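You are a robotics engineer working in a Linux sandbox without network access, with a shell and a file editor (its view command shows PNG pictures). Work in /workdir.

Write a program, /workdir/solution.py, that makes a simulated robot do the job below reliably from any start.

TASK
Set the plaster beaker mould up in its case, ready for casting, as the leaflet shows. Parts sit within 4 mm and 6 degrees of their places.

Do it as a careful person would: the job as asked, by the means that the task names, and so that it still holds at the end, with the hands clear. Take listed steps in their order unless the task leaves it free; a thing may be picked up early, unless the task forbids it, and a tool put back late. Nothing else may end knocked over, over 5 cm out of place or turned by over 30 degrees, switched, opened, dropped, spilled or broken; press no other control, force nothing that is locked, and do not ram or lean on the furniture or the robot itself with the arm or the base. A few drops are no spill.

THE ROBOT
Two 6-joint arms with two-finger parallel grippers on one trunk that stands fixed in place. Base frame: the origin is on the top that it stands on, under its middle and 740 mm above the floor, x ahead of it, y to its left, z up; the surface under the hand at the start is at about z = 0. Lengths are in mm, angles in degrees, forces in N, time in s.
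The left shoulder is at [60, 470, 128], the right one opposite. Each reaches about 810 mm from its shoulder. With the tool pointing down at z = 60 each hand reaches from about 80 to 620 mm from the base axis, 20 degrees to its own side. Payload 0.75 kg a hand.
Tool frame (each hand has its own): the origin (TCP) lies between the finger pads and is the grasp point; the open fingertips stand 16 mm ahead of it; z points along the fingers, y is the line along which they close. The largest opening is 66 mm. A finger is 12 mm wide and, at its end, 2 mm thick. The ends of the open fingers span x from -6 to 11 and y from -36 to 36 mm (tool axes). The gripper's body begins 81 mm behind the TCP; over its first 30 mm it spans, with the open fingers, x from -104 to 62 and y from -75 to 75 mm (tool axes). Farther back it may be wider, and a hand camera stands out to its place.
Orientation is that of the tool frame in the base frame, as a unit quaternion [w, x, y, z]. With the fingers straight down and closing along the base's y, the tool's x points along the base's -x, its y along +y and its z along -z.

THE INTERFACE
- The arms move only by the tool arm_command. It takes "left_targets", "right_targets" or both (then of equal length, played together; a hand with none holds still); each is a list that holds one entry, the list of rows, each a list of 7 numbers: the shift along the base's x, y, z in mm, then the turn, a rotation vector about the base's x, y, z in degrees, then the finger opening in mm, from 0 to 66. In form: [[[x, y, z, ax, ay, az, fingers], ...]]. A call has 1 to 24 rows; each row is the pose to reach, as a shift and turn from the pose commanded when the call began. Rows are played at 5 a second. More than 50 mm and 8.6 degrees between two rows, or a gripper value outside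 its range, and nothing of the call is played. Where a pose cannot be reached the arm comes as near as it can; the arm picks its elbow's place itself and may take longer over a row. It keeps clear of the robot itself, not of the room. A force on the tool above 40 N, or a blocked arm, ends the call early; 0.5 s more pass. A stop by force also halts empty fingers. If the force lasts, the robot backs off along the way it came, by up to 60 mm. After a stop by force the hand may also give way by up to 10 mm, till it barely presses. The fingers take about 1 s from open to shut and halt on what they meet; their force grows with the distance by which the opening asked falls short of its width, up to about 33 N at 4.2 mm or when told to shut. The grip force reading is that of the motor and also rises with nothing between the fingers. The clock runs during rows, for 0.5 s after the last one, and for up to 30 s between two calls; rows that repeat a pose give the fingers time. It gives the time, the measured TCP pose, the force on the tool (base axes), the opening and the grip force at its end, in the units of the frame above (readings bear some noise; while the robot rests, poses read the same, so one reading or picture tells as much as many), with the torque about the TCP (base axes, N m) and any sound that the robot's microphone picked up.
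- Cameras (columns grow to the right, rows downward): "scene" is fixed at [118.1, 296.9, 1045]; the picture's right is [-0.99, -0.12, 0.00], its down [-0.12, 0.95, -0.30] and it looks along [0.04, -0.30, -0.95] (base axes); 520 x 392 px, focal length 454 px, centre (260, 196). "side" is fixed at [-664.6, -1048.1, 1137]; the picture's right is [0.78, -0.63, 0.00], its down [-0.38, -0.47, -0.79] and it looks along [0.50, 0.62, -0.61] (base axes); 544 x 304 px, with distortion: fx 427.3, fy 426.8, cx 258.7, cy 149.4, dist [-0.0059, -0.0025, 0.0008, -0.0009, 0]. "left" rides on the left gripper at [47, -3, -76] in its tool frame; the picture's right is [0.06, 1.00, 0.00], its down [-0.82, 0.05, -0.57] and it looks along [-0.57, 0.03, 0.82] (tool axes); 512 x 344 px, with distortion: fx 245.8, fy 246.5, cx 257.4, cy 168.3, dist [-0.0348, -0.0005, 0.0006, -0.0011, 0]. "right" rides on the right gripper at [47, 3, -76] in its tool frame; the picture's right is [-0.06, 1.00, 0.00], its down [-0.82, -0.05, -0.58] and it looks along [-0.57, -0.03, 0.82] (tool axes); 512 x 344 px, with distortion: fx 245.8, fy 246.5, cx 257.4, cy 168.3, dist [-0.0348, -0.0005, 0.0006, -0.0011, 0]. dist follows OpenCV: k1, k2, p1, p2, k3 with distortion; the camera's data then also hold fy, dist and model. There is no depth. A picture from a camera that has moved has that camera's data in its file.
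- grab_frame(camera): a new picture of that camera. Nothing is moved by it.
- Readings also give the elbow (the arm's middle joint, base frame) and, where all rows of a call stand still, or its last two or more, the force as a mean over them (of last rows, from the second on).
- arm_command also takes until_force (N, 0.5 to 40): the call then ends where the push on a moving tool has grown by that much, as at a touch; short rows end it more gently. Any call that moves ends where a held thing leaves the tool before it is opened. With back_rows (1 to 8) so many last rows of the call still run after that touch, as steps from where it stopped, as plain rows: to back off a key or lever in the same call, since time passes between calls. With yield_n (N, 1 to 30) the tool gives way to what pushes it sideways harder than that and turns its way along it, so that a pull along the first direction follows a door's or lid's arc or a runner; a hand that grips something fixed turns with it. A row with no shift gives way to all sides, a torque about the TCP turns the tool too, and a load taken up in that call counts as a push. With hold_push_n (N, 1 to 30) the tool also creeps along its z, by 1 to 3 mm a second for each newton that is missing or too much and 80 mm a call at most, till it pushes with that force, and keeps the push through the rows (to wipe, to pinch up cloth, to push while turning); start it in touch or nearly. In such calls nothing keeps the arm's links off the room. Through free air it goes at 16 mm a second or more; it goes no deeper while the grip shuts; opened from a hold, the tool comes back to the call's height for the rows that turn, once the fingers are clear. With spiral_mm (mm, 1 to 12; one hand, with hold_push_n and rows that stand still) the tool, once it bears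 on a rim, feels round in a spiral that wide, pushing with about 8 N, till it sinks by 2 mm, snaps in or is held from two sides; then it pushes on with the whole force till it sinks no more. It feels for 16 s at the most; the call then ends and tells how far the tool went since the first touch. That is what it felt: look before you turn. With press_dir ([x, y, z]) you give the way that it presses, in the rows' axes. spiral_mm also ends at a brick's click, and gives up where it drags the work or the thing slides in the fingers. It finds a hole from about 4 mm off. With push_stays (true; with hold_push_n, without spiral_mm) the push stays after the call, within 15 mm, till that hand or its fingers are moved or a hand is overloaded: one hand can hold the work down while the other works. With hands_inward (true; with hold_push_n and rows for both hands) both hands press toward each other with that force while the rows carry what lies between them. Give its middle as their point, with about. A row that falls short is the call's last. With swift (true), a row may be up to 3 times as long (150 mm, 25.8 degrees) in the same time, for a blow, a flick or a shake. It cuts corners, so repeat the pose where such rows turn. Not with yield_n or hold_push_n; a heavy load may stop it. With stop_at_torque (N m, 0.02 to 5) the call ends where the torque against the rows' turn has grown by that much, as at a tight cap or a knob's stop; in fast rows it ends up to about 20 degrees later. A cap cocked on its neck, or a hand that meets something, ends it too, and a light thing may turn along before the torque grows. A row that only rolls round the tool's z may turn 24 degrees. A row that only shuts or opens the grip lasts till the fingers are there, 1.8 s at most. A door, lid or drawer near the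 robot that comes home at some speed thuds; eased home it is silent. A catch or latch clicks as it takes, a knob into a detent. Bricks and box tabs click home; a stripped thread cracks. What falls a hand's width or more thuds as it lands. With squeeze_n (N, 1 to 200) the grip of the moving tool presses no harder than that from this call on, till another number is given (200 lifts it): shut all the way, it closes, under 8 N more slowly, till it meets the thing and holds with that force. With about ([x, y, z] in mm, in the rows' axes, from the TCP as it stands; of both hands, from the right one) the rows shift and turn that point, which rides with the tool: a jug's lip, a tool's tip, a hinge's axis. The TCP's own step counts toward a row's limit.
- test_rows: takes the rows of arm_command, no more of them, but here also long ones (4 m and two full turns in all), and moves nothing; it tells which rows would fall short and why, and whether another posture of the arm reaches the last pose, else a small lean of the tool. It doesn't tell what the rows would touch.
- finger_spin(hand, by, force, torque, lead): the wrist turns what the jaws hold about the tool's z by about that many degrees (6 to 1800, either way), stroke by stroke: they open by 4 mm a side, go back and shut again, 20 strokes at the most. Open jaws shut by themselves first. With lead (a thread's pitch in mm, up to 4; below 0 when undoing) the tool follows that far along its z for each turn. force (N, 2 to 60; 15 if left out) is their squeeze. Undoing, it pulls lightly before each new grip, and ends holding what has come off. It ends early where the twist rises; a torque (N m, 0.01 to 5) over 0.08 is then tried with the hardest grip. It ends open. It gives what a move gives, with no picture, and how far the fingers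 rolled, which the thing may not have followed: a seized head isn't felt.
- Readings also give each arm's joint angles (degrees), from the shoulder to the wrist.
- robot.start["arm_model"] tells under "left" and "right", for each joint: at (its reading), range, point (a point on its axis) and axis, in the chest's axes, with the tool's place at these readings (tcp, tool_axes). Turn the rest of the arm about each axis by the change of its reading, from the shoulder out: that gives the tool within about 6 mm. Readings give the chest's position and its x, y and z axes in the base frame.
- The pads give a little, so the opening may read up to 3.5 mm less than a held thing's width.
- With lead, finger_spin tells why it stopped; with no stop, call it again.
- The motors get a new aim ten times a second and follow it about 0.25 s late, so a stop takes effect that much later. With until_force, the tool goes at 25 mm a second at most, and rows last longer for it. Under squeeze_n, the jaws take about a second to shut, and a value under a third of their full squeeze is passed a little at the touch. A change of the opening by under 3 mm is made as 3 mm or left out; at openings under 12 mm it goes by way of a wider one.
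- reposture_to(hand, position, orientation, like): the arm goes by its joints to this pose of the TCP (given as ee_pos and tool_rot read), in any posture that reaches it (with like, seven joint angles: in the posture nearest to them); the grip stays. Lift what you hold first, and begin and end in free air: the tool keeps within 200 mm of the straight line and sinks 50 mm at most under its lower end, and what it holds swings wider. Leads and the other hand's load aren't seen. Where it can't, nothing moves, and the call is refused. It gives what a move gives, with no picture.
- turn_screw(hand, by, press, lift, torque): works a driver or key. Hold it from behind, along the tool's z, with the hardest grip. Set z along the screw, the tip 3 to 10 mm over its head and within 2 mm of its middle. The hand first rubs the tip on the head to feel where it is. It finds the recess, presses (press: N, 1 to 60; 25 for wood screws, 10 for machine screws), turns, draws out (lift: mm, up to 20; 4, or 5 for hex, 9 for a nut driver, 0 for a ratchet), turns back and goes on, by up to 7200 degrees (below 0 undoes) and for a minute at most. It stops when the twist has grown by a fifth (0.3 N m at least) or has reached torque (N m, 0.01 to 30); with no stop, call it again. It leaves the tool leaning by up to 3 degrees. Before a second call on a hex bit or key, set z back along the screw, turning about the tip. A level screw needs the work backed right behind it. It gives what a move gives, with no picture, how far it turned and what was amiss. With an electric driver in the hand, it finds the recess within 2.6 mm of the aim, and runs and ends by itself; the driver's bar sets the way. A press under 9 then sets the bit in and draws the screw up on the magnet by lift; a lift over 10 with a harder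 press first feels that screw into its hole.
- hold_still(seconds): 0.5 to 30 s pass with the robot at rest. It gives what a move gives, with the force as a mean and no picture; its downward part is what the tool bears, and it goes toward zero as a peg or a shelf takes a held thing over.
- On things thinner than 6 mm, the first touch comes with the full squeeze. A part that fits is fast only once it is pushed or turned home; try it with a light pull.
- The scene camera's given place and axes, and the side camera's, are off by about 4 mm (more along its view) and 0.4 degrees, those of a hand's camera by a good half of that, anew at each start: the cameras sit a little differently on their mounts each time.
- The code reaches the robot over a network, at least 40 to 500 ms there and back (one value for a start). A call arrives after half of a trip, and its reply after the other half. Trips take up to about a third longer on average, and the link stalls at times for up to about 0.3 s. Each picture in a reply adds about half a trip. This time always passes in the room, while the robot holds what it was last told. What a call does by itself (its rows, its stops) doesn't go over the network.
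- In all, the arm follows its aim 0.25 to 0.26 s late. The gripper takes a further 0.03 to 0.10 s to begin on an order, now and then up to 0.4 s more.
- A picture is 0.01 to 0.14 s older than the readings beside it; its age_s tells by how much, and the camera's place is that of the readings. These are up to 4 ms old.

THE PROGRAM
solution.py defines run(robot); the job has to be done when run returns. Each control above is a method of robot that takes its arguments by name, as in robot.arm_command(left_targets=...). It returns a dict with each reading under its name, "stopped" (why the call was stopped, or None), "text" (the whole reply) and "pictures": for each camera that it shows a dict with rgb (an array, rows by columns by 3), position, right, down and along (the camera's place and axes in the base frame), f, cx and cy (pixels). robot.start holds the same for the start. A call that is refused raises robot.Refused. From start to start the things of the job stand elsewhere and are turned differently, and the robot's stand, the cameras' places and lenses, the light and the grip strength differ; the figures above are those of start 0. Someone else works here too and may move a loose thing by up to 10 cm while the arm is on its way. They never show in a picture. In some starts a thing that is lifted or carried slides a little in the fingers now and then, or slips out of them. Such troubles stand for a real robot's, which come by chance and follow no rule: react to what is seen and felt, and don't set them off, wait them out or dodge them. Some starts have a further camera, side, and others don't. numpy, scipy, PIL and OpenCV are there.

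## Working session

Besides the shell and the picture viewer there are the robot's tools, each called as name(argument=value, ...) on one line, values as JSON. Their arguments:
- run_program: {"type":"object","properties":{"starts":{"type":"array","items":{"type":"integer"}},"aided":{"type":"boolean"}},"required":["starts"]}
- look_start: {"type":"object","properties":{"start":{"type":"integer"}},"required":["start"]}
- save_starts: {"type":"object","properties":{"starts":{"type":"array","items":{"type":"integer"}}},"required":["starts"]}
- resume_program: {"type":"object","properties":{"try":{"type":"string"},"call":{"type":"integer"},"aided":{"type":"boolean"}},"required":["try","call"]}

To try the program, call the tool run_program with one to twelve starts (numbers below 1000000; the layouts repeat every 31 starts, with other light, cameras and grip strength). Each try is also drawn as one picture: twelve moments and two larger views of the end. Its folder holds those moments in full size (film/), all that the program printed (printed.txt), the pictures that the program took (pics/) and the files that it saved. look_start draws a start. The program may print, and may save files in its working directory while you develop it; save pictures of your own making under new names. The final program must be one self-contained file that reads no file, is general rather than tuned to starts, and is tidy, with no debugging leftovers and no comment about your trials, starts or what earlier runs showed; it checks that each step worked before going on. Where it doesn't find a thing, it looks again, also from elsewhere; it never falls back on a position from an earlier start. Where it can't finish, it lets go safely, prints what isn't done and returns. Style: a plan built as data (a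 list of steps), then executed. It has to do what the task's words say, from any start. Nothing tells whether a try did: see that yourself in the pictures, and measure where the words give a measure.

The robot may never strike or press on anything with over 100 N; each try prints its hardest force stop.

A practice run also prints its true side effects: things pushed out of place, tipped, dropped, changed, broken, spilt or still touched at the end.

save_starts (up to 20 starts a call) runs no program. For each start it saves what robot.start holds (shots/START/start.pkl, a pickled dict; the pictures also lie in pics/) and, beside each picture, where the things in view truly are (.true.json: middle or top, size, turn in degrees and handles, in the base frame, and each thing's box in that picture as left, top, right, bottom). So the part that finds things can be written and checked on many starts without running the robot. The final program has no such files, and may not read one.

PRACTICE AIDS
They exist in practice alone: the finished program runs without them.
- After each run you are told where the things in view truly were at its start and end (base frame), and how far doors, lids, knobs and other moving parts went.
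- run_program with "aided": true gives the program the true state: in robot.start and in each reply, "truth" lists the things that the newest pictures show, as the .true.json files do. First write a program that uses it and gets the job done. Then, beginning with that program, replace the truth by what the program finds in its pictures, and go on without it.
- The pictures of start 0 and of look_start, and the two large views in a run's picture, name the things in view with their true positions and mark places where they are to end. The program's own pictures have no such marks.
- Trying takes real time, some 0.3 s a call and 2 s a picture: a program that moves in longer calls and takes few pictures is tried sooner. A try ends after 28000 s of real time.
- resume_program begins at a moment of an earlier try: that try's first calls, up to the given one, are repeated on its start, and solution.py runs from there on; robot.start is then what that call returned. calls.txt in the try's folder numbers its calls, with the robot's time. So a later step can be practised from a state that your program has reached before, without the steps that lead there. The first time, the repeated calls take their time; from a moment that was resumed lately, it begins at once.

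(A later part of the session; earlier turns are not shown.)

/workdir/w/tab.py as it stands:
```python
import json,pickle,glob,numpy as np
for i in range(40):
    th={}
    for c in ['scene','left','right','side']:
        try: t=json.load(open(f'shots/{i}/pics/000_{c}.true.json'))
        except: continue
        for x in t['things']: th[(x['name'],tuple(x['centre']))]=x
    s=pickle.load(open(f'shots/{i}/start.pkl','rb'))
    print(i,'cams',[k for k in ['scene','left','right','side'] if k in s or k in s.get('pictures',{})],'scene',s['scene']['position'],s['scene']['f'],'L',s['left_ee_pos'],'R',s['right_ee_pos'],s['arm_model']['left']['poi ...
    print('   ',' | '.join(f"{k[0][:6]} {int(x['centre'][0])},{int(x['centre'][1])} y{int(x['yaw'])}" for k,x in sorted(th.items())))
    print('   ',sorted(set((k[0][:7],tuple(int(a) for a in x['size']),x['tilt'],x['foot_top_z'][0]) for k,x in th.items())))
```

```bash
cd /workdir; sed -i "s/s\['scene'\]/s['pictures']['scene']/g" w/tab.py; python3 w/tab.py
```

```text
0 cams ['scene', 'left', 'right', 'side'] scene [ 118.1  296.9 1045. ] 453.5 L [344.5, 83.8, 230.3] R [322.3, -146.8, 232.6] [60.0, 470.0, 0.0] [60.0, -470.0, 0.0] [-0.0, -0.1, 128.0]
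    collar 12,-233 y98 | collar 227,-223 y-97 | fillin 396,-147 y-105 | foot p 48,-136 y-174 | leafle 592,5 y-101 | mould  370,-265 y171 | mould  252,0 y-101 | side p 171,167 y-2 | side p 272,303 y-177 | side p 363,199 y104 | side p 415,-14 y-23
    [('collar ', (95, 47, 24), 0, 0.0), ('filling', (57, 57, 50), 0, 0.0), ('foot pi', (50, 50, 26), 0, 0.0), ('leaflet', (420, 193, 265), 0, 0.0), ('mould b', (168, 108, 32), 0, 0.0), ('mould c', (176, 176, 62), 0, 0.0), ('side pi', (103, 33, 91), 0, 0.0)]
1 cams ['scene', 'left', 'right', 'side'] scene [ 213.4  174.4 1410. ] 527.6 L [328.9, 133.2, 263.8] R [330.1, -129.5, 259.5] [60.0, 470.0, 0.0] [60.0, -470.0, 0.0] [-0.1, -0.1, 127.9]
    collar 68,-176 y41 | collar 237,-300 y171 | fillin 451,-149 y-10 | foot p 135,80 y80 | leafle 631,-38 y-78 | mould  452,-291 y-176 | mould  289,-46 y-80 | side p 198,322 y80 | side p 224,163 y1 | side p 395,185 y-57 | side p 428,34 y99
    [('collar ', (95, 47, 24), 0, 0.0), ('filling', (57, 57, 50), 0, 0.0), ('foot pi', (50, 50, 26), 0, 0.0), ('leaflet', (420, 193, 265), 0, 0.0), ('mould b', (168, 108, 32), 0, 0.0), ('mould c', (176, 176, 62), 0, 0.0), ('side pi', (103, 33, 91), 0, 0.0)]
2 cams ['scene', 'left', 'right', 'side'] scene [ 102.2   72.  1040. ] 387.2 L [318.7, 154.6, 232.4] R [328.7, -131.9, 271.4] [60.0, 470.0, 0.0] [60.0, -470.0, 0.0] [-0.1, -0.1, 127.9]
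    collar 92,-129 y-3 | collar 212,-343 y28 | fillin 368,-195 y85 | foot p 292,260 y106 | leafle 615,-12 y-93 | mould  347,-358 y-89 | mould  283,-17 y-96 | side p -5,146 y127 | side p 167,156 y30 | side p 315,121 y-4 | side p 443,-63 y-112
    [('collar ', (95, 47, 24), 0, 0.0), ('filling', (57, 57, 50), 0, 0.0), ('foot pi', (50, 50, 26), 0, 0.0), ('leaflet', (420, 193, 265), 0, 0.0), ('mould b', (168, 108, 32), 0, 0.0), ('mould c', (176, 176, 62), 0, 0.0), ('side pi', (103, 33, 91), 0, 0.0)]
3 cams ['scene', 'left', 'right', 'side'] scene [ -31.9  -13.1 1091.1] 409.1 L [336.3, 111.5, 267.6] R [352.4, -225.5, 232.4] [60.0, 470.0, 0.0] [60.0, -470.0, 0.0] [-0.1, 0.2, 127.9]
    collar -20,-221 y-70 | collar 73,-321 y26 | fillin 371,-234 y38 | foot p 76,72 y-80 | leafle 561,-151 y-103 | mould  257,-424 y-110 | mould  232,-101 y-104 | side p 187,266 y-80 | side p 245,160 y-113 | side p 377,244 y-110 | side p 397,-24 y80
    [('collar ', (95, 47, 24), 0, 0.0), ('filling', (57, 57, 50), 0, 0.0), ('foot pi', (50, 50, 26), 0, 0.0), ('leaflet', (420, 193, 265), 0, 0.0), ('mould b', (168, 108, 32), 0, 0.0), ('mould c', (176, 176, 62), 0, 0.0), ('side pi', (103, 33, 91), 0, 0.0)]
4 cams ['scene', 'left', 'right', 'side'] scene [   5.5  -83.8 1087.7] 360.5 L [317.0, 159.1, 276.0] R [340.4, -97.5, 231.4] [60.0, 470.0, 0.0] [60.0, -470.0, 0.0] [-0.1, -0.1, 128.0]
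    collar 42,-261 y-17 | collar 316,-277 y177 | fillin 440,-3 y64 | foot p 240,115 y-9 | leafle 591,-93 y-96 | mould  350,-410 y-32 | mould  255,-82 y-98 | side p 101,144 y153 | side p 181,291 y52 | side p 349,188 y47 | side p 446,190 y99
    [('collar ', (95, 47, 24), 0, 0.0), ('filling', (57, 57, 50), 0, 0.0), ('foot pi', (50, 50, 26), 0, 0.0), ('leaflet', (420, 193, 265), 0, 0.0), ('mould b', (168, 108, 32), 0, 0.0), ('mould c', (176, 176, 62), 0, 0.0), ('side pi', (103, 33, 91), 0, 0.0)]
5 cams ['scene', 'left', 'right', 'side'] scene [  28.3  468.8 1409.2] 538.5 L [373.7, 287.8, 265.4] R [347.1, -71.6, 231.4] [60.0, 470.0, 0.0] [60.0, -470.0, 0.0] [0.0, -0.1, 128.0]
    collar 139,-284 y-136 | collar 248,-150 y-117 | fillin 456,-69 y-14 | foot p 147,182 y106 | leafle 642,-25 y-100 | mould  371,-244 y171 | mould  309,16 y-101 | side p 225,291 y-144 | side p 305,253 y-103 | side p 418,170 y68 | side p 539,309 y-76
    [('collar ', (95, 47, 24), 0, 0.0), ('filling', (57, 57, 50), 0, 0.0), ('foot pi', (50, 50, 26), 0, 0.0), ('leaflet', (420, 193, 265), 0, 0.0), ('mould b', (168, 108, 32), 0, 0.0), ('mould c', (176, 176, 62), 0, 0.0), ('side pi', (103, 33, 91), 0, 0.0)]
6 cams ['scene', 'left', 'right', 'side'] scene [ 109.2  139.4 1435.4] 538.5 L [349.9, 58.5, 230.9] R [301.5, -185.2, 255.0] [60.0, 470.0, 0.0] [60.0, -470.0, 0.0] [0.1, 0.0, 128.1]
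    collar 51,-253 y-148 | collar 90,-139 y-68 | fillin 456,-318 y122 | foot p 132,-36 y116 | leafle 535,-49 y-104 | mould  299,-363 y74 | mould  300,-107 y-98 | side p 239,140 y-15 | side p 350,51 y135 | side p 366,308 y-40 | side p 374,164 y-53
    [('collar ', (95, 47, 24), 0, 0.0), ('filling', (57, 57, 50), 0, 0.0), ('foot pi', (50, 50, 26), 0, 0.0), ('leaflet', (420, 193, 265), 0, 0.0), ('mould b', (168, 108, 32), 0, 0.0), ('mould c', (176, 176, 62), 0, 0.0), ('side pi', (103, 33, 91), 0, 0.0)]
7 cams ['scene', 'left', 'right', 'side'] scene [ 102.9 -292.8 1103.3] 302.4 L [320.0, 153.3, 232.0] R [326.8, -136.7, 261.9] [60.0, 470.0, 0.0] [60.0, -470.0, 0.0] [-0.1, 0.0, 128.0]
    collar 105,-148 y-27 | collar 265,-460 y-71 | fillin 457,-12 y-114 | foot p 420,99 y117 | leafle 644,-122 y-84 | mould  385,-272 y22 | mould  305,-59 y-87 | side p 146,161 y155 | side p 266,175 y-81 | side p 427,196 y5 | side p 443,301 y134
    [('collar ', (95, 47, 24), 0, 0.0), ('filling', (57, 57, 50), 0, 0.0), ('foot pi', (50, 50, 26), 0, 0.0), ('leaflet', (420, 193, 265), 0, 0.0), ('mould b', (168, 108, 32), 0, 0.0), ('mould c', (176, 176, 62), 0, 0.0), ('side pi', (103, 33, 91), 0, 0.0)]
8 cams ['scene', 'left', 'right', 'side'] scene [-133.4   66.6 1093.7] 389.2 L [321.2, 149.8, 232.2] R [279.9, -80.1, 284.7] [60.0, 470.0, 0.0] [60.0, -470.0, 0.0] [-0.1, -0.0, 127.8]
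    collar 190,-311 y-45 | collar 193,-139 y-69 | fillin 449,-48 y35 | foot p 369,263 y166 | leafle 621,111 y-85 | mould  372,-224 y-89 | mould  295,53 y-85 | side p 40,141 y-19 | side p 211,361 y135 | side p 415,369 y-159 | side p 442,127 y64
    [('collar ', (95, 47, 24), 0, 0.0), ('filling', (57, 57, 50), 0, 0.0), ('foot pi', (50, 50, 26), 0, 0.0), ('leaflet', (420, 193, 265), 0, 0.0), ('mould b', (168, 108, 32), 0, 0.0), ('mould c', (176, 176, 62), 0, 0.0), ('side pi', (103, 33, 91), 0, 0.0)]
9 cams ['scene', 'left', 'right', 'side'] scene [ -48.7  -49.8 1109. ] 355.5 L [342.8, 292.1, 256.9] R [351.3, -47.1, 230.2] [60.0, 470.0, 0.0] [60.0, -470.0, 0.0] [0.1, 0.1, 128.0]
    collar 43,-298 y-32 | collar 249,-181 y158 | fillin 350,-22 y-37 | foot p 79,319 y-49 | leafle 505,-77 y-100 | mould  274,-389 y-21 | mould  182,-14 y-102 | side p 114,171 y174 | side p 246,144 y168 | side p 292,239 y13 | side p 419,213 y70
    [('collar ', (95, 47, 24), 0, 0.0), ('filling', (57, 57, 50), 0, 0.0), ('foot pi', (50, 50, 26), 0, 0.0), ('leaflet', (420, 193, 265), 0, 0.0), ('mould b', (168, 108, 32), 0, 0.0), ('mould c', (176, 176, 62), 0, 0.0), ('side pi', (103, 33, 91), 0, 0.0)]
10 cams ['scene', 'left', 'right', 'side'] scene [ -11.1  381.3 1379.7] 538.5 L [325.9, 140.4, 231.2] R [314.4, -162.6, 232.8] [60.0, 470.0, 0.0] [60.0, -470.0, 0.0] [0.0, -0.1, 128.0]
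    collar 122,-240 y90 | collar 132,-94 y59 | fillin 501,4 y-121 | foot p 450,-175 y-156 | leafle 672,-27 y-90 | mould  390,-349 y149 | mould  339,-20 y-90 | side p 118,81 y-26 | side p 302,151 y11 | side p 401,324 y53 | side p 490,210 y12
    [('collar ', (95, 47, 24), 0, 0.0), ('filling', (57, 57, 50), 0, 0.0), ('foot pi', (50, 50, 26), 0, 0.0), ('leaflet', (420, 193, 265), 0, 0.0), ('mould b', (168, 108, 32), 0, 0.0), ('mould c', (176, 176, 62), 0, 0.0), ('side pi', (103, 33, 91), 0, 0.0)]
11 cams ['scene', 'left', 'right', 'side'] scene [ 122.8   -4.8 1154.4] 308.8 L [336.8, 470.0, 341.9] R [395.5, -469.2, 204.9] [60.0, 470.0, 0.0] [60.0, -470.0, 0.0] [-0.1, 0.0, 128.1]
    collar 118,-147 y-92 | collar 148,-255 y-178 | fillin 465,281 y35 | foot p 177,115 y33 | mould  369,-111 y-41 | side p 85,293 y-132 | side p 264,451 y124 | side p 310,246 y16 | side p 355,412 y-93
    [('collar ', (95, 47, 24), 0, 0.0), ('filling', (57, 57, 50), 0, 0.0), ('foot pi', (50, 50, 26), 0, 0.0), ('mould b', (168, 108, 32), 0, 0.0), ('side pi', (103, 33, 91), 0, 0.0)]
12 cams ['scene', 'left', 'right', 'side'] scene [ -74.3 -458.5 1411.1] 538.5 L [323.2, 145.1, 231.9] R [313.8, -164.1, 267.5] [60.0, 470.0, 0.0] [60.0, -470.0, 0.0] [0.3, -0.3, 128.0]
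    collar 26,-208 y154 | collar 151,-178 y140 | fillin 488,-162 y155 | foot p 195,183 y-30 | leafle 673,-59 y-96 | mould  381,-334 y-70 | mould  333,-66 y-96 | side p 370,185 y-176 | side p 375,87 y90 | side p 500,8 y85 | side p 524,200 y-125
    [('collar ', (95, 47, 24), 0, 0.0), ('filling', (57, 57, 50), 0, 0.0), ('foot pi', (50, 50, 26), 0, 0.0), ('leaflet', (420, 193, 265), 0, 0.0), ('mould b', (168, 108, 32), 0, 0.0), ('mould c', (176, 176, 62), 0, 0.0), ('side pi', (103, 33, 91), 0, 0.0)]
13 cams ['scene', 'left', 'right', 'side'] scene [  20.8  -26.7 1155.5] 422.0 L [396.6, 470.4, 300.5] R [287.8, -304.1, 304.8] [60.0, 470.0, 0.0] [60.0, -470.0, 0.0] [-0.0, 0.1, 128.0]
    collar 44,-203 y-46 | collar 224,-478 y166 | fillin 465,-388 y-171 | foot p 479,-27 y-52 | leafle 632,-190 y-93 | mould  326,-353 y169 | mould  304,-136 y-93 | side p 133,-61 y-132 | side p 228,157 y75 | side p 465,-143 y139 | side p 504,80 y-85
    [('collar ', (95, 47, 24), 0, 0.0), ('filling', (57, 57, 50), 0, 0.0), ('foot pi', (50, 50, 26), 0, 0.0), ('leaflet', (420, 193, 265), 0, 0.0), ('mould b', (168, 108, 32), 0, 0.0), ('mould c', (176, 176, 62), 0, 0.0), ('side pi', (103, 33, 91), 0, 0.0)]
14 cams ['scene', 'left', 'right', 'side'] scene [-148.8  195.9 1089.8] 422.2 L [334.0, 253.0, 277.6] R [349.6, -56.1, 230.7] [60.0, 470.0, 0.0] [60.0, -470.0, 0.0] [-0.1, -0.0, 128.0]
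    collar 20,-286 y24 | collar 210,-169 y-94 | fillin 468,149 y-144 | foot p 325,188 y-31 | leafle 616,-65 y-91 | mould  328,-236 y68 | mould  275,-16 y-92 | side p 205,151 y104 | side p 273,371 y93 | side p 443,285 y-180 | side p 452,-12 y-126
    [('collar ', (95, 47, 24), 0, 0.0), ('filling', (57, 57, 50), 0, 0.0), ('foot pi', (50, 50, 26), 0, 0.0), ('leaflet', (420, 193, 265), 0, 0.0), ('mould b', (168, 108, 32), 0, 0.0), ('mould c', (176, 176, 62), 0, 0.0), ('side pi', (103, 33, 91), 0, 0.0)]
15 cams ['scene', 'left', 'right', 'side'] scene [  82.3 -182.5 1118.5] 423.1 L [326.7, 138.5, 282.5] R [275.8, -89.4, 276.4] [60.0, 470.0, 0.0] [60.0, -470.0, 0.0] [0.1, 0.2, 127.9]
    collar 223,-208 y-101 | collar 299,-392 y-160 | fillin 473,-117 y-12 | foot p 129,124 y-42 | leafle 648,-44 y-97 | mould  453,-402 y64 | mould  316,-42 y-93 | side p 280,178 y36 | side p 359,84 y-7 | side p 380,329 y-158 | side p 481,228 y75
    [('collar ', (95, 47, 24), 0, 0.0), ('filling', (57, 57, 50), 0, 0.0), ('foot pi', (50, 50, 26), 0, 0.0), ('leaflet', (420, 193, 265), 0, 0.0), ('mould b', (168, 108, 32), 0, 0.0), ('mould c', (176, 176, 62), 0, 0.0), ('side pi', (103, 33, 91), 0, 0.0)]
16 cams ['scene', 'left', 'right', 'side'] scene [-144.2   16.2 1405.9] 538.5 L [325.4, 264.3, 283.6] R [348.5, -64.7, 230.2] [60.0, 470.0, 0.0] [60.0, -470.0, 0.0] [0.1, 0.0, 128.1]
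    collar 99,-308 y25 | collar 125,-212 y-19 | fillin 424,66 y26 | foot p 392,193 y135 | leafle 577,-141 y-99 | mould  265,-378 y70 | mould  257,-86 y-98 | side p 141,80 y-18 | side p 249,336 y-104 | side p 291,243 y80 | side p 402,-225 y-86
    [('collar ', (95, 47, 24), 0, 0.0), ('filling', (57, 57, 50), 0, 0.0), ('foot pi', (50, 50, 26), 0, 0.0), ('leaflet', (420, 193, 265), 0, 0.0), ('mould b', (168, 108, 32), 0, 0.0), ('mould c', (176, 176, 62), 0, 0.0), ('side pi', (103, 33, 91), 0, 0.0)]
17 cams ['scene', 'left', 'right', 'side'] scene [ 434.5 -126.3 1070.5] 353.0 L [397.8, 281.3, 231.8] R [288.6, -28.4, 231.1] [60.0, 470.0, 0.0] [60.0, -470.0, 0.0] [0.0, -0.0, 128.0]
    collar 236,-273 y-73 | collar 340,-166 y-83 | fillin 466,12 y-99 | foot p 139,277 y-87 | leafle 626,68 y-86 | mould  505,-271 y-30 | mould  291,35 y-85 | side p 131,176 y-89 | side p 266,185 y-17 | side p 373,212 y94 | side p 399,343 y173
    [('collar ', (95, 47, 24), 0, 0.0), ('filling', (57, 57, 50), 0, 0.0), ('foot pi', (50, 50, 26), 0, 0.0), ('leaflet', (420, 193, 265), 0, 0.0), ('mould b', (168, 108, 32), 0, 0.0), ('mould c', (176, 176, 62), 0, 0.0), ('side pi', (103, 33, 91), 0, 0.0)]
18 cams ['scene', 'left', 'right', 'side'] scene [-131.7    1.1 1033.5] 398.8 L [351.4, 227.5, 232.5] R [288.6, -34.1, 269.8] [60.0, 470.0, 0.0] [60.0, -470.0, 0.0] [0.2, -0.2, 127.9]
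    collar 205,-336 y-25 | collar 386,-246 y-65 | fillin 482,100 y74 | foot p 377,206 y-134 | leafle 647,53 y-86 | mould  538,-267 y12 | mould  342,-16 y-85 | side p 100,140 y104 | side p 308,316 y-102 | side p 337,118 y-173 | side p 438,332 y-16
    [('collar ', (95, 47, 24), 0, 0.0), ('filling', (57, 57, 50), 0, 0.0), ('foot pi', (50, 50, 26), 0, 0.0), ('leaflet', (420, 193, 265), 0, 0.0), ('mould b', (168, 108, 32), 0, 0.0), ('mould c', (176, 176, 62), 0, 0.0), ('side pi', (103, 33, 91), 0, 0.0)]
19 cams ['scene', 'left', 'right', 'side'] scene [ 211.8 -120.6 1138.7] 325.9 L [356.5, 219.2, 232.7] R [341.6, -90.8, 231.3] [60.0, 470.0, 0.0] [60.0, -470.0, 0.0] [-0.0, 0.0, 128.0]
    collar 299,-385 y132 | collar 327,-260 y53 | fillin 470,-139 y127 | foot p 359,264 y-132 | leafle 622,-42 y-81 | mould  475,-416 y-108 | mould  308,-63 y-82 | side p 87,111 y44 | side p 222,335 y-83 | side p 234,93 y87 | side p 313,126 y69
    [('collar ', (95, 47, 24), 0, 0.0), ('filling', (57, 57, 50), 0, 0.0), ('foot pi', (50, 50, 26), 0, 0.0), ('leaflet', (420, 193, 265), 0, 0.0), ('mould b', (168, 108, 32), 0, 0.0), ('mould c', (176, 176, 62), 0, 0.0), ('side pi', (103, 33, 91), 0, 0.0)]
20 cams ['scene', 'left', 'right', 'side'] scene [  -7.4   54.7 1066.5] 370.5 L [379.5, 254.3, 232.5] R [352.5, -39.0, 230.8] [60.0, 470.0, 0.0] [60.0, -470.0, 0.0] [0.2, -0.0, 128.0]
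    collar 163,-213 y59 | collar 240,-338 y-38 | fillin 406,112 y-75 | foot p 119,165 y102 | leafle 651,-15 y-92 | mould  410,-278 y-139 | mould  312,-27 y-92 | side p 159,349 y69 | side p 270,151 y174 | side p 309,383 y55 | side p 395,229 y-52
    [('collar ', (95, 47, 24), 0, 0.0), ('filling', (57, 57, 50), 0, 0.0), ('foot pi', (50, 50, 26), 0, 0.0), ('leaflet', (420, 193, 265), 0, 0.0), ('mould b', (168, 108, 32), 0, 0.0), ('mould c', (176, 176, 62), 0, 0.0), ('side pi', (103, 33, 91), 0, 0.0)]
21 cams ['scene', 'left', 'right', 'side'] scene [ -61.8 -115.  1469.9] 509.4 L [322.2, 148.0, 232.7] R [335.3, -113.8, 231.8] [60.0, 470.0, 0.0] [60.0, -470.0, 0.0] [0.1, 0.1, 128.1]
    collar 190,-191 y63 | collar 318,-523 y140 | fillin 485,-61 y-110 | foot p 318,123 y176 | leafle 666,-132 y-87 | mould  385,-300 y-26 | mould  337,-95 y-86 | side p 78,174 y-68 | side p 139,-17 y-76 | side p 234,204 y115 | side p 423,156 y160
    [('collar ', (95, 47, 24), 0, 0.0), ('filling', (57, 57, 50), 0, 0.0), ('foot pi', (50, 50, 26), 0, 0.0), ('leaflet', (420, 193, 265), 0, 0.0), ('mould b', (168, 108, 32), 0, 0.0), ('mould c', (176, 176, 62), 0, 0.0), ('side pi', (103, 33, 91), 0, 0.0)]
22 cams ['scene', 'left', 'right', 'side'] scene [  91.9   94.6 1167.2] 402.6 L [282.1, 215.8, 328.2] R [286.2, -48.3, 253.6] [60.0, 470.0, 0.0] [60.0, -470.0, 0.0] [0.0, -0.0, 128.0]
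    collar 133,-70 y-145 | collar 159,-275 y88 | fillin 476,-26 y78 | foot p 527,394 y-32 | leafle 642,-52 y-100 | mould  384,-219 y110 | mould  315,24 y-101 | side p 86,142 y156 | side p 375,157 y-17 | side p 419,353 y115 | side p 551,235 y159
    [('collar ', (95, 47, 24), 0, 0.0), ('filling', (57, 57, 50), 0, 0.0), ('foot pi', (50, 50, 26), 0, 0.0), ('leaflet', (420, 193, 265), 0, 0.0), ('mould b', (168, 108, 32), 0, 0.0), ('mould c', (176, 176, 62), 0, 0.0), ('side pi', (103, 33, 91), 0, 0.0)]
23 cams ['scene', 'left', 'right', 'side'] scene [-183.6 -131.6 1379.2] 529.3 L [337.4, 109.5, 232.0] R [329.6, -129.8, 231.5] [60.0, 470.0, 0.0] [60.0, -470.0, 0.0] [-0.1, 0.0, 128.0]
    collar 17,-159 y50 | collar 90,-301 y94 | fillin 426,-128 y-30 | foot p 423,132 y97 | leafle 587,-89 y-94 | mould  310,-273 y-99 | mould  251,-68 y-91 | side p 26,136 y74 | side p 195,234 y-89 | side p 380,245 y86 | side p 418,-20 y71
    [('collar ', (95, 47, 24), 0, 0.0), ('filling', (57, 57, 50), 0, 0.0), ('foot pi', (50, 50, 26), 0, 0.0), ('leaflet', (420, 193, 265), 0, 0.0), ('mould b', (168, 108, 32), 0, 0.0), ('mould c', (176, 176, 62), 0, 0.0), ('side pi', (103, 33, 91), 0, 0.0)]
24 cams ['scene', 'left', 'right', 'side'] scene [ -50.1 -277.2 1407.5] 538.5 L [341.5, 243.0, 271.5] R [346.2, -75.6, 230.6] [60.0, 470.0, 0.0] [60.0, -470.0, 0.0] [-0.1, -0.1, 128.1]
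    collar 161,-177 y-51 | collar 352,-357 y163 | fillin 491,-225 y-78 | foot p 202,166 y176 | leafle 594,110 y-80 | mould  360,-199 y-96 | mould  284,24 y-82 | side p -3,134 y102 | side p 221,318 y7 | side p 301,446 y-26 | side p 360,208 y140
    [('collar ', (95, 47, 24), 0, 0.0), ('filling', (57, 57, 50), 0, 0.0), ('foot pi', (50, 50, 26), 0, 0.0), ('leaflet', (420, 193, 265), 0, 0.0), ('mould b', (168, 108, 32), 0, 0.0), ('mould c', (176, 176, 62), 0, 0.0), ('side pi', (103, 33, 91), 0, 0.0)]
25 cams ['scene', 'left', 'right', 'side'] scene [  31.4   -9.1 1084.9] 403.6 L [305.8, 179.8, 255.9] R [333.2, -120.5, 231.4] [60.0, 470.0, 0.0] [60.0, -470.0, 0.0] [-0.0, 0.0, 128.1]
    collar 132,-204 y-114 | collar 341,-243 y179 | fillin 452,-105 y71 | foot p 283,222 y65 | leafle 632,-91 y-85 | mould  424,-384 y-180 | mould  295,-86 y-86 | side p 79,124 y96 | side p 228,101 y62 | side p 248,319 y-144 | side p 456,77 y-117
    [('collar ', (95, 47, 24), 0, 0.0), ('filling', (57, 57, 50), 0, 0.0), ('foot pi', (50, 50, 26), 0, 0.0), ('leaflet', (420, 193, 265), 0, 0.0), ('mould b', (168, 108, 32), 0, 0.0), ('mould c', (176, 176, 62), 0, 0.0), ('side pi', (103, 33, 91), 0, 0.0)]
26 cams ['scene', 'left', 'right', 'side'] scene [-117.4  -47.5 1447.6] 494.6 L [311.9, 169.4, 289.1] R [280.6, -76.3, 283.9] [60.0, 470.0, 0.0] [60.0, -470.0, 0.0] [-0.1, 0.2, 128.1]
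    collar 130,-151 y46 | collar 176,-301 y-65 | fillin 241,-130 y154 | foot p 537,332 y161 | leafle 632,-99 y-100 | mould  370,-300 y-51 | mould  327,15 y-97 | side p 151,105 y34 | side p 198,347 y37 | side p 463,54 y-90 | side p 552,181 y0
    [('collar ', (95, 47, 24), 0, 0.0), ('filling', (57, 57, 50), 0, 0.0), ('foot pi', (50, 50, 26), 0, 0.0), ('leaflet', (420, 193, 265), 0, 0.0), ('mould b', (168, 108, 32), 0, 0.0), ('mould c', (176, 176, 62), 0, 0.0), ('side pi', (103, 33, 91), 0, 0.0)]
27 cams ['scene', 'left', 'right', 'side'] scene [-126.9  182.  1504.1] 530.5 L [303.0, 289.3, 310.7] R [290.6, -5.0, 229.9] [60.0, 470.0, 0.0] [60.0, -470.0, 0.0] [0.1, -0.0, 128.0]
    collar 110,-108 y59 | collar 119,-324 y-112 | fillin 497,199 y79 | foot p 331,159 y-99 | leafle 661,-17 y-95 | mould  398,-209 y58 | mould  322,4 y-97 | side p 84,222 y-83 | side p 230,350 y31 | side p 304,229 y179 | side p 522,397 y13
    [('collar ', (95, 47, 24), 0, 0.0), ('filling', (57, 57, 50), 0, 0.0), ('foot pi', (50, 50, 26), 0, 0.0), ('leaflet', (420, 193, 265), 0, 0.0), ('mould b', (168, 108, 32), 0, 0.0), ('mould c', (176, 176, 62), 0, 0.0), ('side pi', (103, 33, 91), 0, 0.0)]
28 cams ['scene', 'left', 'right', 'side'] scene [  40.   -37.3 1077.1] 347.0 L [429.1, 329.7, 233.0] R [352.2, -38.4, 231.0] [60.0, 470.0, 0.0] [60.0, -470.0, 0.0] [-0.1, 0.2, 127.8]
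    collar 108,-243 y-147 | collar 108,-78 y-84 | fillin 403,-48 y-160 | foot p 183,210 y-101 | leafle 575,-66 y-96 | mould  308,-263 y21 | mould  261,2 y-96 | side p 42,262 y-39 | side p 289,208 y6 | side p 382,207 y85 | side p 530,234 y-179
    [('collar ', (95, 47, 24), 0, 0.0), ('filling', (57, 57, 50), 0, 0.0), ('foot pi', (50, 50, 26), 0, 0.0), ('leaflet', (420, 193, 265), 0, 0.0), ('mould b', (168, 108, 32), 0, 0.0), ('mould c', (176, 176, 62), 0, 0.0), ('side pi', (103, 33, 91), 0, 0.0)]
29 cams ['scene', 'left', 'right', 'side'] scene [  26.5 -156.8 1189.4] 362.8 L [319.6, 389.7, 262.6] R [403.1, -592.9, 215.2] [60.0, 470.0, 0.0] [60.0, -470.0, 0.0] [-0.0, -0.1, 127.9]
    collar 233,-380 y108 | collar 265,-135 y39 | fillin 475,61 y-78 | foot p 230,234 y-172 | mould  500,-260 y-132 | mould  321,41 y-92 | side p 77,237 y122 | side p 277,446 y-32 | side p 333,284 y6 | side p 390,421 y-116
    [('collar ', (95, 47, 24), 0, 0.0), ('filling', (57, 57, 50), 0, 0.0), ('foot pi', (50, 50, 26), 0, 0.0), ('mould b', (168, 108, 32), 0, 0.0), ('mould c', (176, 176, 62), 0, 0.0), ('side pi', (103, 33, 91), 0, 0.0)]
30 cams ['scene', 'left', 'right', 'side'] scene [-189.9   17.3 1311.6] 538.5 L [312.1, 279.9, 325.0] R [288.5, -30.8, 231.4] [60.0, 470.0, 0.0] [60.0, -470.0, 0.0] [-0.1, -0.1, 128.1]
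    collar 57,-145 y-67 | collar 314,-272 y-89 | fillin 100,-9 y103 | foot p 239,248 y-21 | leafle 666,71 y-91 | mould  452,-197 y-140 | mould  330,64 y-88 | side p 131,307 y108 | side p 301,361 y-162 | side p 327,224 y-81 | side p 482,91 y-41
    [('collar ', (95, 47, 24), 0, 0.0), ('filling', (57, 57, 50), 0, 0.0), ('foot pi', (50, 50, 26), 0, 0.0), ('leaflet', (420, 193, 265), 0, 0.0), ('mould b', (168, 108, 32), 0, 0.0), ('mould c', (176, 176, 62), 0, 0.0), ('side pi', (103, 33, 91), 0, 0.0)]
31 cams ['scene', 'left', 'right', 'side'] scene [  92.6  242.6 1059.3] 439.6 L [279.9, 77.2, 277.0] R [315.5, -161.5, 232.7] [60.0, 470.0, 0.0] [60.0, -470.0, 0.0] [-0.1, 0.2, 128.0]
    collar 12,-233 y98 | collar 227,-223 y-97 | fillin 396,-147 y-105 | foot p 48,-136 y-174 | leafle 592,5 y-101 | mould  370,-265 y171 | mould  252,0 y-101 | side p 171,167 y-2 | side p 272,303 y-177 | side p 363,199 y104 | side p 415,-14 y-23
    [('collar ', (95, 47, 24), 0, 0.0), ('filling', (57, 57, 50), 0, 0.0), ('foot pi', (50, 50, 26), 0, 0.0), ('leaflet', (420, 193, 265), 0, 0.0), ('mould b', (168, 108, 32), 0, 0.0), ('mould c', (176, 176, 62), 0, 0.0), ('side pi', (103, 33, 91), 0, 0.0)]
32 cams ['scene', 'left', 'right', 'side'] scene [-208.7   16.4 1348.7] 538.5 L [311.5, 170.2, 271.2] R [327.4, -135.6, 231.7] [60.0, 470.0, 0.0] [60.0, -470.0, 0.0] [0.0, -0.0, 128.0]
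    collar 68,-176 y41 | collar 237,-300 y171 | fillin 451,-149 y-10 | foot p 135,80 y80 | leafle 631,-38 y-78 | mould  452,-291 y-176 | mould  289,-46 y-80 | side p 198,322 y80 | side p 224,163 y1 | side p 395,185 y-57 | side p 428,34 y99
    [('collar ', (95, 47, 24), 0, 0.0), ('filling', (57, 57, 50), 0, 0.0), ('foot pi', (50, 50, 26), 0, 0.0), ('leaflet', (420, 193, 265), 0, 0.0), ('mould b', (168, 108, 32), 0, 0.0), ('mould c', (176, 176, 62), 0, 0.0), ('side pi', (103, 33, 91), 0, 0.0)]
33 cams ['scene', 'left', 'right', 'side'] scene [ -25.8  246.6 1343.3] 538.5 L [320.2, 151.2, 273.6] R [333.6, -119.9, 264.2] [60.0, 470.0, 0.0] [60.0, -470.0, 0.0] [0.1, 0.2, 128.0]
    collar 92,-129 y-3 | collar 212,-342 y28 | fillin 368,-195 y85 | foot p 292,260 y106 | leafle 615,-12 y-93 | mould  347,-358 y-89 | mould  283,-17 y-96 | side p -5,146 y127 | side p 167,156 y30 | side p 315,121 y-4 | side p 443,-63 y-112
    [('collar ', (95, 47, 24), 0, 0.0), ('filling', (57, 57, 50), 0, 0.0), ('foot pi', (50, 50, 26), 0, 0.0), ('leaflet', (420, 193, 265), 0, 0.0), ('mould b', (168, 108, 32), 0, 0.0), ('mould c', (176, 176, 62), 0, 0.0), ('side pi', (103, 33, 91), 0, 0.0)]
34 cams ['scene', 'left', 'right', 'side'] scene [  11.8 -106.  1098.4] 372.7 L [340.4, 98.4, 258.7] R [341.9, -241.1, 265.8] [60.0, 470.0, 0.0] [60.0, -470.0, 0.0] [-0.0, 0.1, 127.9]
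    collar -20,-221 y-70 | collar 73,-321 y26 | fillin 371,-234 y38 | foot p 76,72 y-80 | leafle 561,-151 y-103 | mould  257,-424 y-110 | mould  232,-101 y-104 | side p 187,266 y-80 | side p 245,160 y-113 | side p 377,244 y-110 | side p 397,-24 y80
    [('collar ', (95, 47, 24), 0, 0.0), ('filling', (57, 57, 50), 0, 0.0), ('foot pi', (50, 50, 26), 0, 0.0), ('leaflet', (420, 193, 265), 0, 0.0), ('mould b', (168, 108, 32), 0, 0.0), ('mould c', (176, 176, 62), 0, 0.0), ('side pi', (103, 33, 91), 0, 0.0)]
35 cams ['scene', 'left', 'right', 'side'] scene [  57.4  -69.  1095.3] 356.3 L [363.2, 208.2, 232.6] R [336.4, -112.1, 260.6] [60.0, 470.0, 0.0] [60.0, -470.0, 0.0] [-0.0, 0.1, 128.0]
    collar 42,-261 y-17 | collar 316,-277 y177 | fillin 440,-3 y64 | foot p 240,115 y-9 | leafle 591,-93 y-96 | mould  350,-410 y-32 | mould  255,-82 y-98 | side p 101,144 y153 | side p 181,291 y52 | side p 349,188 y47 | side p 446,190 y99
    [('collar ', (95, 47, 24), 0, 0.0), ('filling', (57, 57, 50), 0, 0.0), ('foot pi', (50, 50, 26), 0, 0.0), ('leaflet', (420, 193, 265), 0, 0.0), ('mould b', (168, 108, 32), 0, 0.0), ('mould c', (176, 176, 62), 0, 0.0), ('side pi', (103, 33, 91), 0, 0.0)]
36 cams ['scene', 'left', 'right', 'side'] scene [  76.7  232.4 1116.3] 397.5 L [352.4, 226.2, 232.1] R [285.7, -50.4, 256.0] [60.0, 470.0, 0.0] [60.0, -470.0, 0.0] [-0.2, -0.1, 128.0]
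    collar 139,-284 y-136 | collar 248,-150 y-117 | fillin 456,-69 y-14 | foot p 147,182 y106 | leafle 642,-25 y-100 | mould  371,-244 y171 | mould  309,16 y-101 | side p 225,291 y-144 | side p 305,253 y-103 | side p 418,170 y68 | side p 539,309 y-76
    [('collar ', (95, 47, 24), 0, 0.0), ('filling', (57, 57, 50), 0, 0.0), ('foot pi', (50, 50, 26), 0, 0.0), ('leaflet', (420, 193, 265), 0, 0.0), ('mould b', (168, 108, 32), 0, 0.0), ('mould c', (176, 176, 62), 0, 0.0), ('side pi', (103, 33, 91), 0, 0.0)]
37 cams ['scene', 'left', 'right', 'side'] scene [-116.   -28.9 1048. ] 391.2 L [332.5, 123.5, 231.8] R [344.7, -236.5, 232.2] [60.0, 470.0, 0.0] [60.0, -470.0, 0.0] [0.2, 0.0, 128.0]
    collar 51,-253 y-148 | collar 90,-139 y-68 | fillin 456,-318 y122 | foot p 132,-36 y116 | leafle 535,-49 y-104 | mould  299,-363 y74 | mould  300,-107 y-98 | side p 239,140 y-15 | side p 350,51 y135 | side p 366,308 y-40 | side p 374,164 y-53
    [('collar ', (95, 47, 24), 0, 0.0), ('filling', (57, 57, 50), 0, 0.0), ('foot pi', (50, 50, 26), 0, 0.0), ('leaflet', (420, 193, 265), 0, 0.0), ('mould b', (168, 108, 32), 0, 0.0), ('mould c', (176, 176, 62), 0, 0.0), ('side pi', (103, 33, 91), 0, 0.0)]
38 cams ['scene', 'left', 'right', 'side'] scene [ 344.6 -282.2 1118.3] 426.1 L [335.6, 114.6, 231.0] R [269.2, -108.7, 281.1] [60.0, 470.0, 0.0] [60.0, -470.0, 0.0] [-0.1, 0.0, 128.1]
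    collar 105,-148 y-27 | collar 265,-460 y-71 | fillin 457,-12 y-114 | foot p 420,98 y117 | leafle 644,-122 y-84 | mould  385,-272 y22 | mould  305,-59 y-87 | side p 146,161 y155 | side p 266,174 y-81 | side p 427,196 y5 | side p 443,301 y134
    [('collar ', (95, 47, 24), 0, 0.0), ('filling', (57, 57, 50), 0, 0.0), ('foot pi', (50, 50, 26), 0, 0.0), ('leaflet', (420, 193, 265), 0, 0.0), ('mould b', (168, 108, 32), 0, 0.0), ('mould c', (176, 176, 62), 0, 0.0), ('side pi', (103, 33, 91), 0, 0.0)]
39 cams ['scene', 'left', 'right', 'side'] scene [-325.2  145.  1390.7] 538.5 L [289.0, 205.2, 273.1] R [279.3, -82.8, 280.3] [60.0, 470.0, 0.0] [60.0, -470.0, 0.0] [-0.1, 0.2, 128.1]
    collar 190,-311 y-45 | collar 193,-139 y-69 | fillin 449,-48 y35 | foot p 369,263 y166 | leafle 621,111 y-85 | mould  372,-225 y-89 | mould  295,52 y-85 | side p 40,141 y-19 | side p 211,361 y135 | side p 415,369 y-159 | side p 442,127 y64
    [('collar ', (95, 47, 24), 0, 0.0), ('filling', (57, 57, 50), 0, 0.0), ('foot pi', (50, 50, 26), 0, 0.0), ('leaflet', (420, 193, 265), 0, 0.0), ('mould b', (168, 108, 32), 0, 0.0), ('mould c', (176, 176, 62), 0, 0.0), ('side pi', (103, 33, 91), 0, 0.0)]
```

View /workdir/runs/003_start3/pics/000_scene.png

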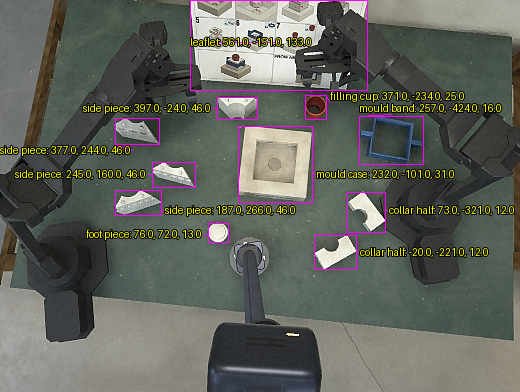

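```bash
cd /workdir; cat > w/base.py <<'E'
import numpy as np, cv2, pickle, os, sys
from scipy.spatial.transform import Rotation as Rot

def q2R(q): return Rot.from_quat([q[1],q[2],q[3],q[0]]).as_matrix()
DOWN=np.diag([-1.,1,-1])
def Rz(a): return Rot.from_euler('z',a,degrees=True).as_matrix()
def Ry(a): return Rot.from_euler('y',a,degrees=True).as_matrix()
def Rx(a): return Rot.from_euler('x',a,degrees=True).as_matrix()
class Bot:
    def __init__(s,robot):
        s.r=robot; s.last=robot.start
        s.cmd={h:[np.array(robot.start[h+'_ee_pos'],float),q2R(robot.start[h+'_tool_rot']),66.] for h in('left','right')}
        s.log=[]
    def move(s,h,p=None,R=None,w=None,step=40,astep=8,hold=0,**kw):
        p0,R0,w0=s.cmd[h]
        p=p0 if p is None else np.array(p,float); R=R0 if R is None else R; w=w0 if w is None else w
        rv=Rot.from_matrix(R@R0.T).as_rotvec(degrees=True); d=p-p0
        n=int(max(1,np.ceil(np.linalg.norm(d)/step),np.ceil(np.linalg.norm(rv)/astep)))
        k=0
        while k<n:
            m=min(24-hold,n-k)
            rows=[[*(d*(i+1)/n),*(rv*(i+1)/n),w] for i in range(m)]
            k+=m
            if k>=n: rows+= [rows[-1]]*hold
            s.last=s.r.arm_command(**{h+'_targets':[[[float(x) for x in r] for r in rows]]},**kw)
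        s.cmd[h]=[p,R,w]
        return s.last
    def pic(s,c,tag=''):
        r=s.r.grab_frame(camera=c); s.log.append((tag,c,r,s.last)); return r
    def save(s): pickle.dump(s.log,open('log.pkl','wb'))
E
cat w/base.py > solution.py; cat >> solution.py <<'E'
def run(robot):
    print(os.getcwd(), sys.path, os.listdir('.'))
    b=Bot(robot)
    print(robot.start.get('truth'))
    r=b.move('right',[300,-420,300]); print(r['text'], r.keys(), list(r['pictures'].keys()))
    for y in (100,0,-100):
        for z,x in ((300,440),(220,430)):
            r=b.move('left',[x,y,z],Rz(-10)@Ry(-15)@DOWN); print(r['text'])
            r=b.pic('left'); print(r['text'], r.keys())
    b.move('left',[300,300,300],DOWN)
    b.pic('scene')
    b.save()
E
```

```text
(no output)
```

run_program(starts=[0], aided=true)

```text
start 0: the program ran to its end; ended at 15 s after 15 calls; force stops 0; side effects: none; picture: runs/004_start0/film.png
truly, at the start (base frame, mm): foot piece middle [48.0, -136.0, 13.0], turned -174.0 degrees; side piece middle [272.0, 303.0, 46.0], turned -177.0 degrees; side piece middle [363.0, 199.0, 46.0], turned 104.0 degrees; side piece middle [415.0, -14.0, 46.0], turned -23.0 degrees; side piece middle [171.0, 167.0, 46.0], turned -2.0 degrees; collar half middle [227.0, -223.0, 12.0], turned -97.0 degrees; collar half middle [12.0, -233.0, 12.0], turned 98.0 degrees; mould band middle [370.0, -265.0, 16.0], turned 171.0 degrees; filling cup middle [396.0, -147.0, 25.0], turned -105.0 degrees; mould case middle [252.0, 0.0, 31.0], turned -101.0 degrees; leaflet middle [592.0, 5.0, 133.0], turned -101.0 degrees
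truly, at the end (base frame, mm): foot piece middle [48.0, -136.0, 13.0], turned -174.0 degrees; side piece middle [272.0, 303.0, 46.0], turned -177.0 degrees; side piece middle [363.0, 199.0, 46.0], turned 104.0 degrees; side piece middle [408.0, -13.0, 46.0], turned -40.0 degrees; side piece middle [171.0, 167.0, 46.0], turned -2.0 degrees; collar half middle [227.0, -223.0, 12.0], turned -97.0 degrees; collar half middle [12.0, -233.0, 12.0], turned 98.0 degrees; mould band middle [370.0, -265.0, 16.0], turned 171.0 degrees; filling cup middle [396.0, -147.0, 25.0], turned -105.0 degrees
.107, 0.082, 0.991, -0.001]
left_force: [10.6, -15.3, 3.6]
left_ft_torque: [0.16, 0.14, -0.01]
left_width: 65.9
left_finger_force: 0.0
left_joint angles: [52.4, 33.7, 0.0, 55.0, -9.0, 83.0, 43.3]
left_elbow: [192.0, 299.1, 343.9]
right_ee_pos: [304.0, -417.8, 301.3]
right_tool_rot: [-0.007, -0.001, 1.0, 0.001]
right_force: [6.0, 1.2, 2.4]
right_ft_torque: [0.02, -0.24, 0.02]
right_width: 65.9
right_finger_force: 0.0
right_joint angles: [11.8, -18.6, 0.0, 95.2, 0.3, 104.3, 11.8]
right_elbow: [20.8, -477.9, 430.9]
left joints allow a turn about the tool's z of: [210.0, -130.0]
chest position: [-0.0, -0.1, 128.0]
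chest axes: [[1.0, 0.0, 0.0], [0.0, 1.0, 0.0], [0.0, 0.0, 1.0]]
taken dict_keys(['stopped', 'text', 'taken', 'truth', 'pictures'])
time: 9.9
left_ee_pos: [419.7, 18.1, 202.1]
left_tool_rot: [0.118, 0.079, 0.99, -0.014]
left_force: [-4.4, 7.3, -2.2]
left_ft_torque: [-0.21, -0.07, -0.01]
left_width: 65.9
left_finger_force: 0.0
left_joint angles: [54.7, 50.3, 0.0, 15.7, -9.6, 104.0, 42.4]
left_elbow: [215.1, 251.0, 274.0]
left hand out of reach, approached as far as the arm can: row 2 (row 2: the arm is stretched; short by 14.0 mm and 0.0 degrees)
right_ee_pos: [304.0, -417.9, 301.3]
right_tool_rot: [-0.007, -0.001, 1.0, 0.001]
right_force: [6.5, 1.6, 0.9]
right_ft_torque: [-0.01, -0.21, -0.03]
right_width: 65.9
right_finger_force: 0.1
right_joint angles: [11.8, -18.6, 0.0, 95.2, 0.3, 104.3, 11.8]
right_elbow: [20.8, -477.9, 430.9]
left joints allow a turn about the tool's z of: [210.0, -130.0]
chest position: [-0.0, -0.1, 128.0]
chest axes: [[1.0, 0.0, 0.0], [0.0, 1.0, 0.0], [0.0, 0.0, 1.0]]
taken dict_keys(['stopped', 'text', 'taken', 'truth', 'pictures'])
time: 11.5
left_ee_pos: [407.1, 16.3, 102.0]
left_tool_rot: [0.106, 0.082, 0.991, 0.001]
left_force: [11.9, -16.6, 1.8]
left_ft_torque: [0.12, 0.12, 0.0]
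left_width: 65.9
left_finger_force: 0.0
left_joint angles: [55.9, 41.9, 0.0, 50.8, -9.7, 79.9, 47.5]
left_elbow: [196.9, 267.0, 311.9]
right_ee_pos: [304.0, -417.8, 301.4]
right_tool_rot: [-0.007, -0.001, 1.0, 0.001]
right_force: [5.9, 1.0, 2.5]
right_ft_torque: [-0.01, -0.26, -0.03]
right_width: 65.9
right_finger_force: 0.2
right_joint angles: [11.8, -18.6, 0.0, 95.2, 0.3, 104.3, 11.8]
right_elbow: [20.8, -477.9, 430.9]
left joints allow a turn about the tool's z of: [220.0, -120.0]
chest position: [-0.0, -0.1, 128.0]
chest axes: [[1.0, 0.0, 0.0], [0.0, 1.0, 0.0], [0.0, 0.0, 1.0]]
taken dict_keys(['stopped', 'text', 'taken', 'truth', 'pictures'])
```

```bash
cd /workdir; ls -R runs/004_start0; cat runs/004_start0/calls.txt; head -c 2500 runs/004_start0/printed.txt; grep -n "left_ee_pos\|reach\|time" runs/004_start0/printed.txt
```

```text
runs/004_start0:
calls.txt
film
film.png
log.pkl
pics
printed.txt
solution.py

runs/004_start0/film:
00_0s.png
01_0s.png
02_5s.png
03_5s.png
04_5s.png
05_12s.png
06_12s.png
07_15s.png
08_15s.png
09_15s.png
10_15s.png
11_15s.png

runs/004_start0/pics:
000_left.json
000_left.png
000_right.json
000_right.png
000_scene.json
000_scene.png
000_side.json
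000_side.png
003_left.json
003_left.png
006_left.json
006_left.png
008_left.json
008_left.png
010_left.json
010_left.png
012_left.json
012_left.png
015_left.json
015_left.png
017_scene.json
017_scene.png
1 2.2 s arm_command
2 3.7 s arm_command
3 3.9 s grab_frame
4 5.5 s arm_command
5 5.6 s grab_frame
6 6.8 s arm_command
7 6.9 s grab_frame
8 8.4 s arm_command
9 8.6 s grab_frame
10 9.9 s arm_command
11 10.1 s grab_frame
12 11.5 s arm_command
13 11.7 s grab_frame
14 14.6 s arm_command
15 14.7 s grab_frame
[{'name': 'foot piece', 'centre': [48.0, -136.0, 13.0], 'size': [50.0, 50.0, 26.0], 'yaw': -174.0, 'tilt': 0, 'foot_top_z': [0.0, 26.0]}, {'name': 'side piece', 'centre': [272.0, 303.0, 46.0], 'size': [103.0, 33.0, 91.0], 'yaw': -177.0, 'tilt': 0, 'foot_top_z': [0.0, 91.0]}, {'name': 'side piece', 'centre': [363.0, 199.0, 46.0], 'size': [103.0, 33.0, 91.0], 'yaw': 104.0, 'tilt': 0, 'foot_top_z': [0.0, 91.0]}, {'name': 'side piece', 'centre': [415.0, -14.0, 46.0], 'size': [103.0, 33.0, 91.0], 'yaw': -23.0, 'tilt': 0, 'foot_top_z': [0.0, 91.0]}, {'name': 'side piece', 'centre': [171.0, 167.0, 46.0], 'size': [103.0, 33.0, 91.0], 'yaw': -2.0, 'tilt': 0, 'foot_top_z': [0.0, 91.0]}, {'name': 'collar half', 'centre': [227.0, -223.0, 12.0], 'size': [95.0, 47.0, 24.0], 'yaw': -97.0, 'tilt': 0, 'foot_top_z': [0.0, 24.0]}, {'name': 'collar half', 'centre': [12.0, -233.0, 12.0], 'size': [95.0, 47.0, 24.0], 'yaw': 98.0, 'tilt': 0, 'foot_top_z': [0.0, 24.0]}, {'name': 'mould band', 'centre': [370.0, -265.0, 16.0], 'size': [168.0, 108.0, 32.0], 'yaw': 171.0, 'tilt': 0, 'foot_top_z': [0.0, 32.0]}, {'name': 'filling cup', 'centre': [396.0, -147.0, 25.0], 'size': [57.0, 57.0, 50.0], 'yaw': -105.0, 'tilt': 0, 'foot_top_z': [0.0, 50.0]}, {'name': 'mould case', 'centre': [252.0, 0.0, 31.0], 'size':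 [176.0, 176.0, 62.0], 'yaw': -101.0, 'tilt': 0, 'foot_top_z': [0.0, 62.0]}, {'name': 'leaflet', 'centre': [592.0, 5.0, 133.0], 'size': [420.0, 193.0, 265.0], 'yaw': -101.0, 'tilt': 0, 'foot_top_z': [0.0, 265.0]}]
time: 2.2
left_ee_pos: [344.3, 84.0, 230.4]
left_tool_rot: [-0.005, 0.0, 1.0, 0.007]
left_force: [-5.6, 6.3, -3.6]
left_ft_torque: [-0.15, -0.17, 0.05]
left_width: 65.9
left_finger_force: 0.0
left_joint angles: [53.6, 27.0, 0.0, 51.2, 0.0, 102.9, 53.6]
left_elbow: [171.9, 318.0, 368.0]
right_ee_pos: [304.3, -416.7, 301.0]
right_tool_rot: [-0.007, -0.001, 1.0, 0.0]
right_force: [5.9, 1.5, 3.1]
right_ft_torque: [0.03, -0.22, -0.02]
right_width: 65.9
right_finger_force: 0.0
right_joint angles: [12.2, -18.5, 0.0, 95.2, 0.2,3:time: 2.2
4:left_ee_pos: [344.3, 84.0, 230.4]
22:chest axes: [[1.0, 0.0, 0.0], [0.0, 1.0, 0.0], [0.0, 0.0, 1.0]] dict_keys(['stopped', 'text', 'time', 'left_ee_pos', 'left_tool_rot', 'left_force', 'left_ft_torque', 'left_width', 'left_finger_force', 'left_joint angles', 'left_elbow', 'right_ee_pos', 'right_tool_rot', 'right_force', 'right_ft_torque', 'right_width', 'right_finger_force', 'right_joint angles', 'right_elbow', "right joints allow a turn about the tool's z of", 'chest position', 'chest axes', 'truth', 'pictures']) []
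23:time: 3.7
24:left_ee_pos: [428.6, 99.0, 296.9]
32:left hand out of reach, approached as far as the arm can: row 3 (row 3: the arm is stretched; short by 11.0 mm and 2.0 degrees)
45:time: 5.5
46:left_ee_pos: [424.4, 99.6, 201.7]
66:time: 6.8
67:left_ee_pos: [427.7, 55.9, 250.1]
75:left hand out of reach, approached as far as the arm can: row 2 (row 2: the arm is stretched; short by 7.0 mm and 0.0 degrees)
88:time: 8.4
89:left_ee_pos: [416.6, 57.2, 155.9]
109:time: 9.9
110:left_ee_pos: [419.7, 18.1, 202.1]
118:left hand out of reach, approached as far as the arm can: row 2 (row 2: the arm is stretched; short by 14.0 mm and 0.0 degrees)
131:time: 11.5
132:left_ee_pos: [407.1, 16.3, 102.0]
```

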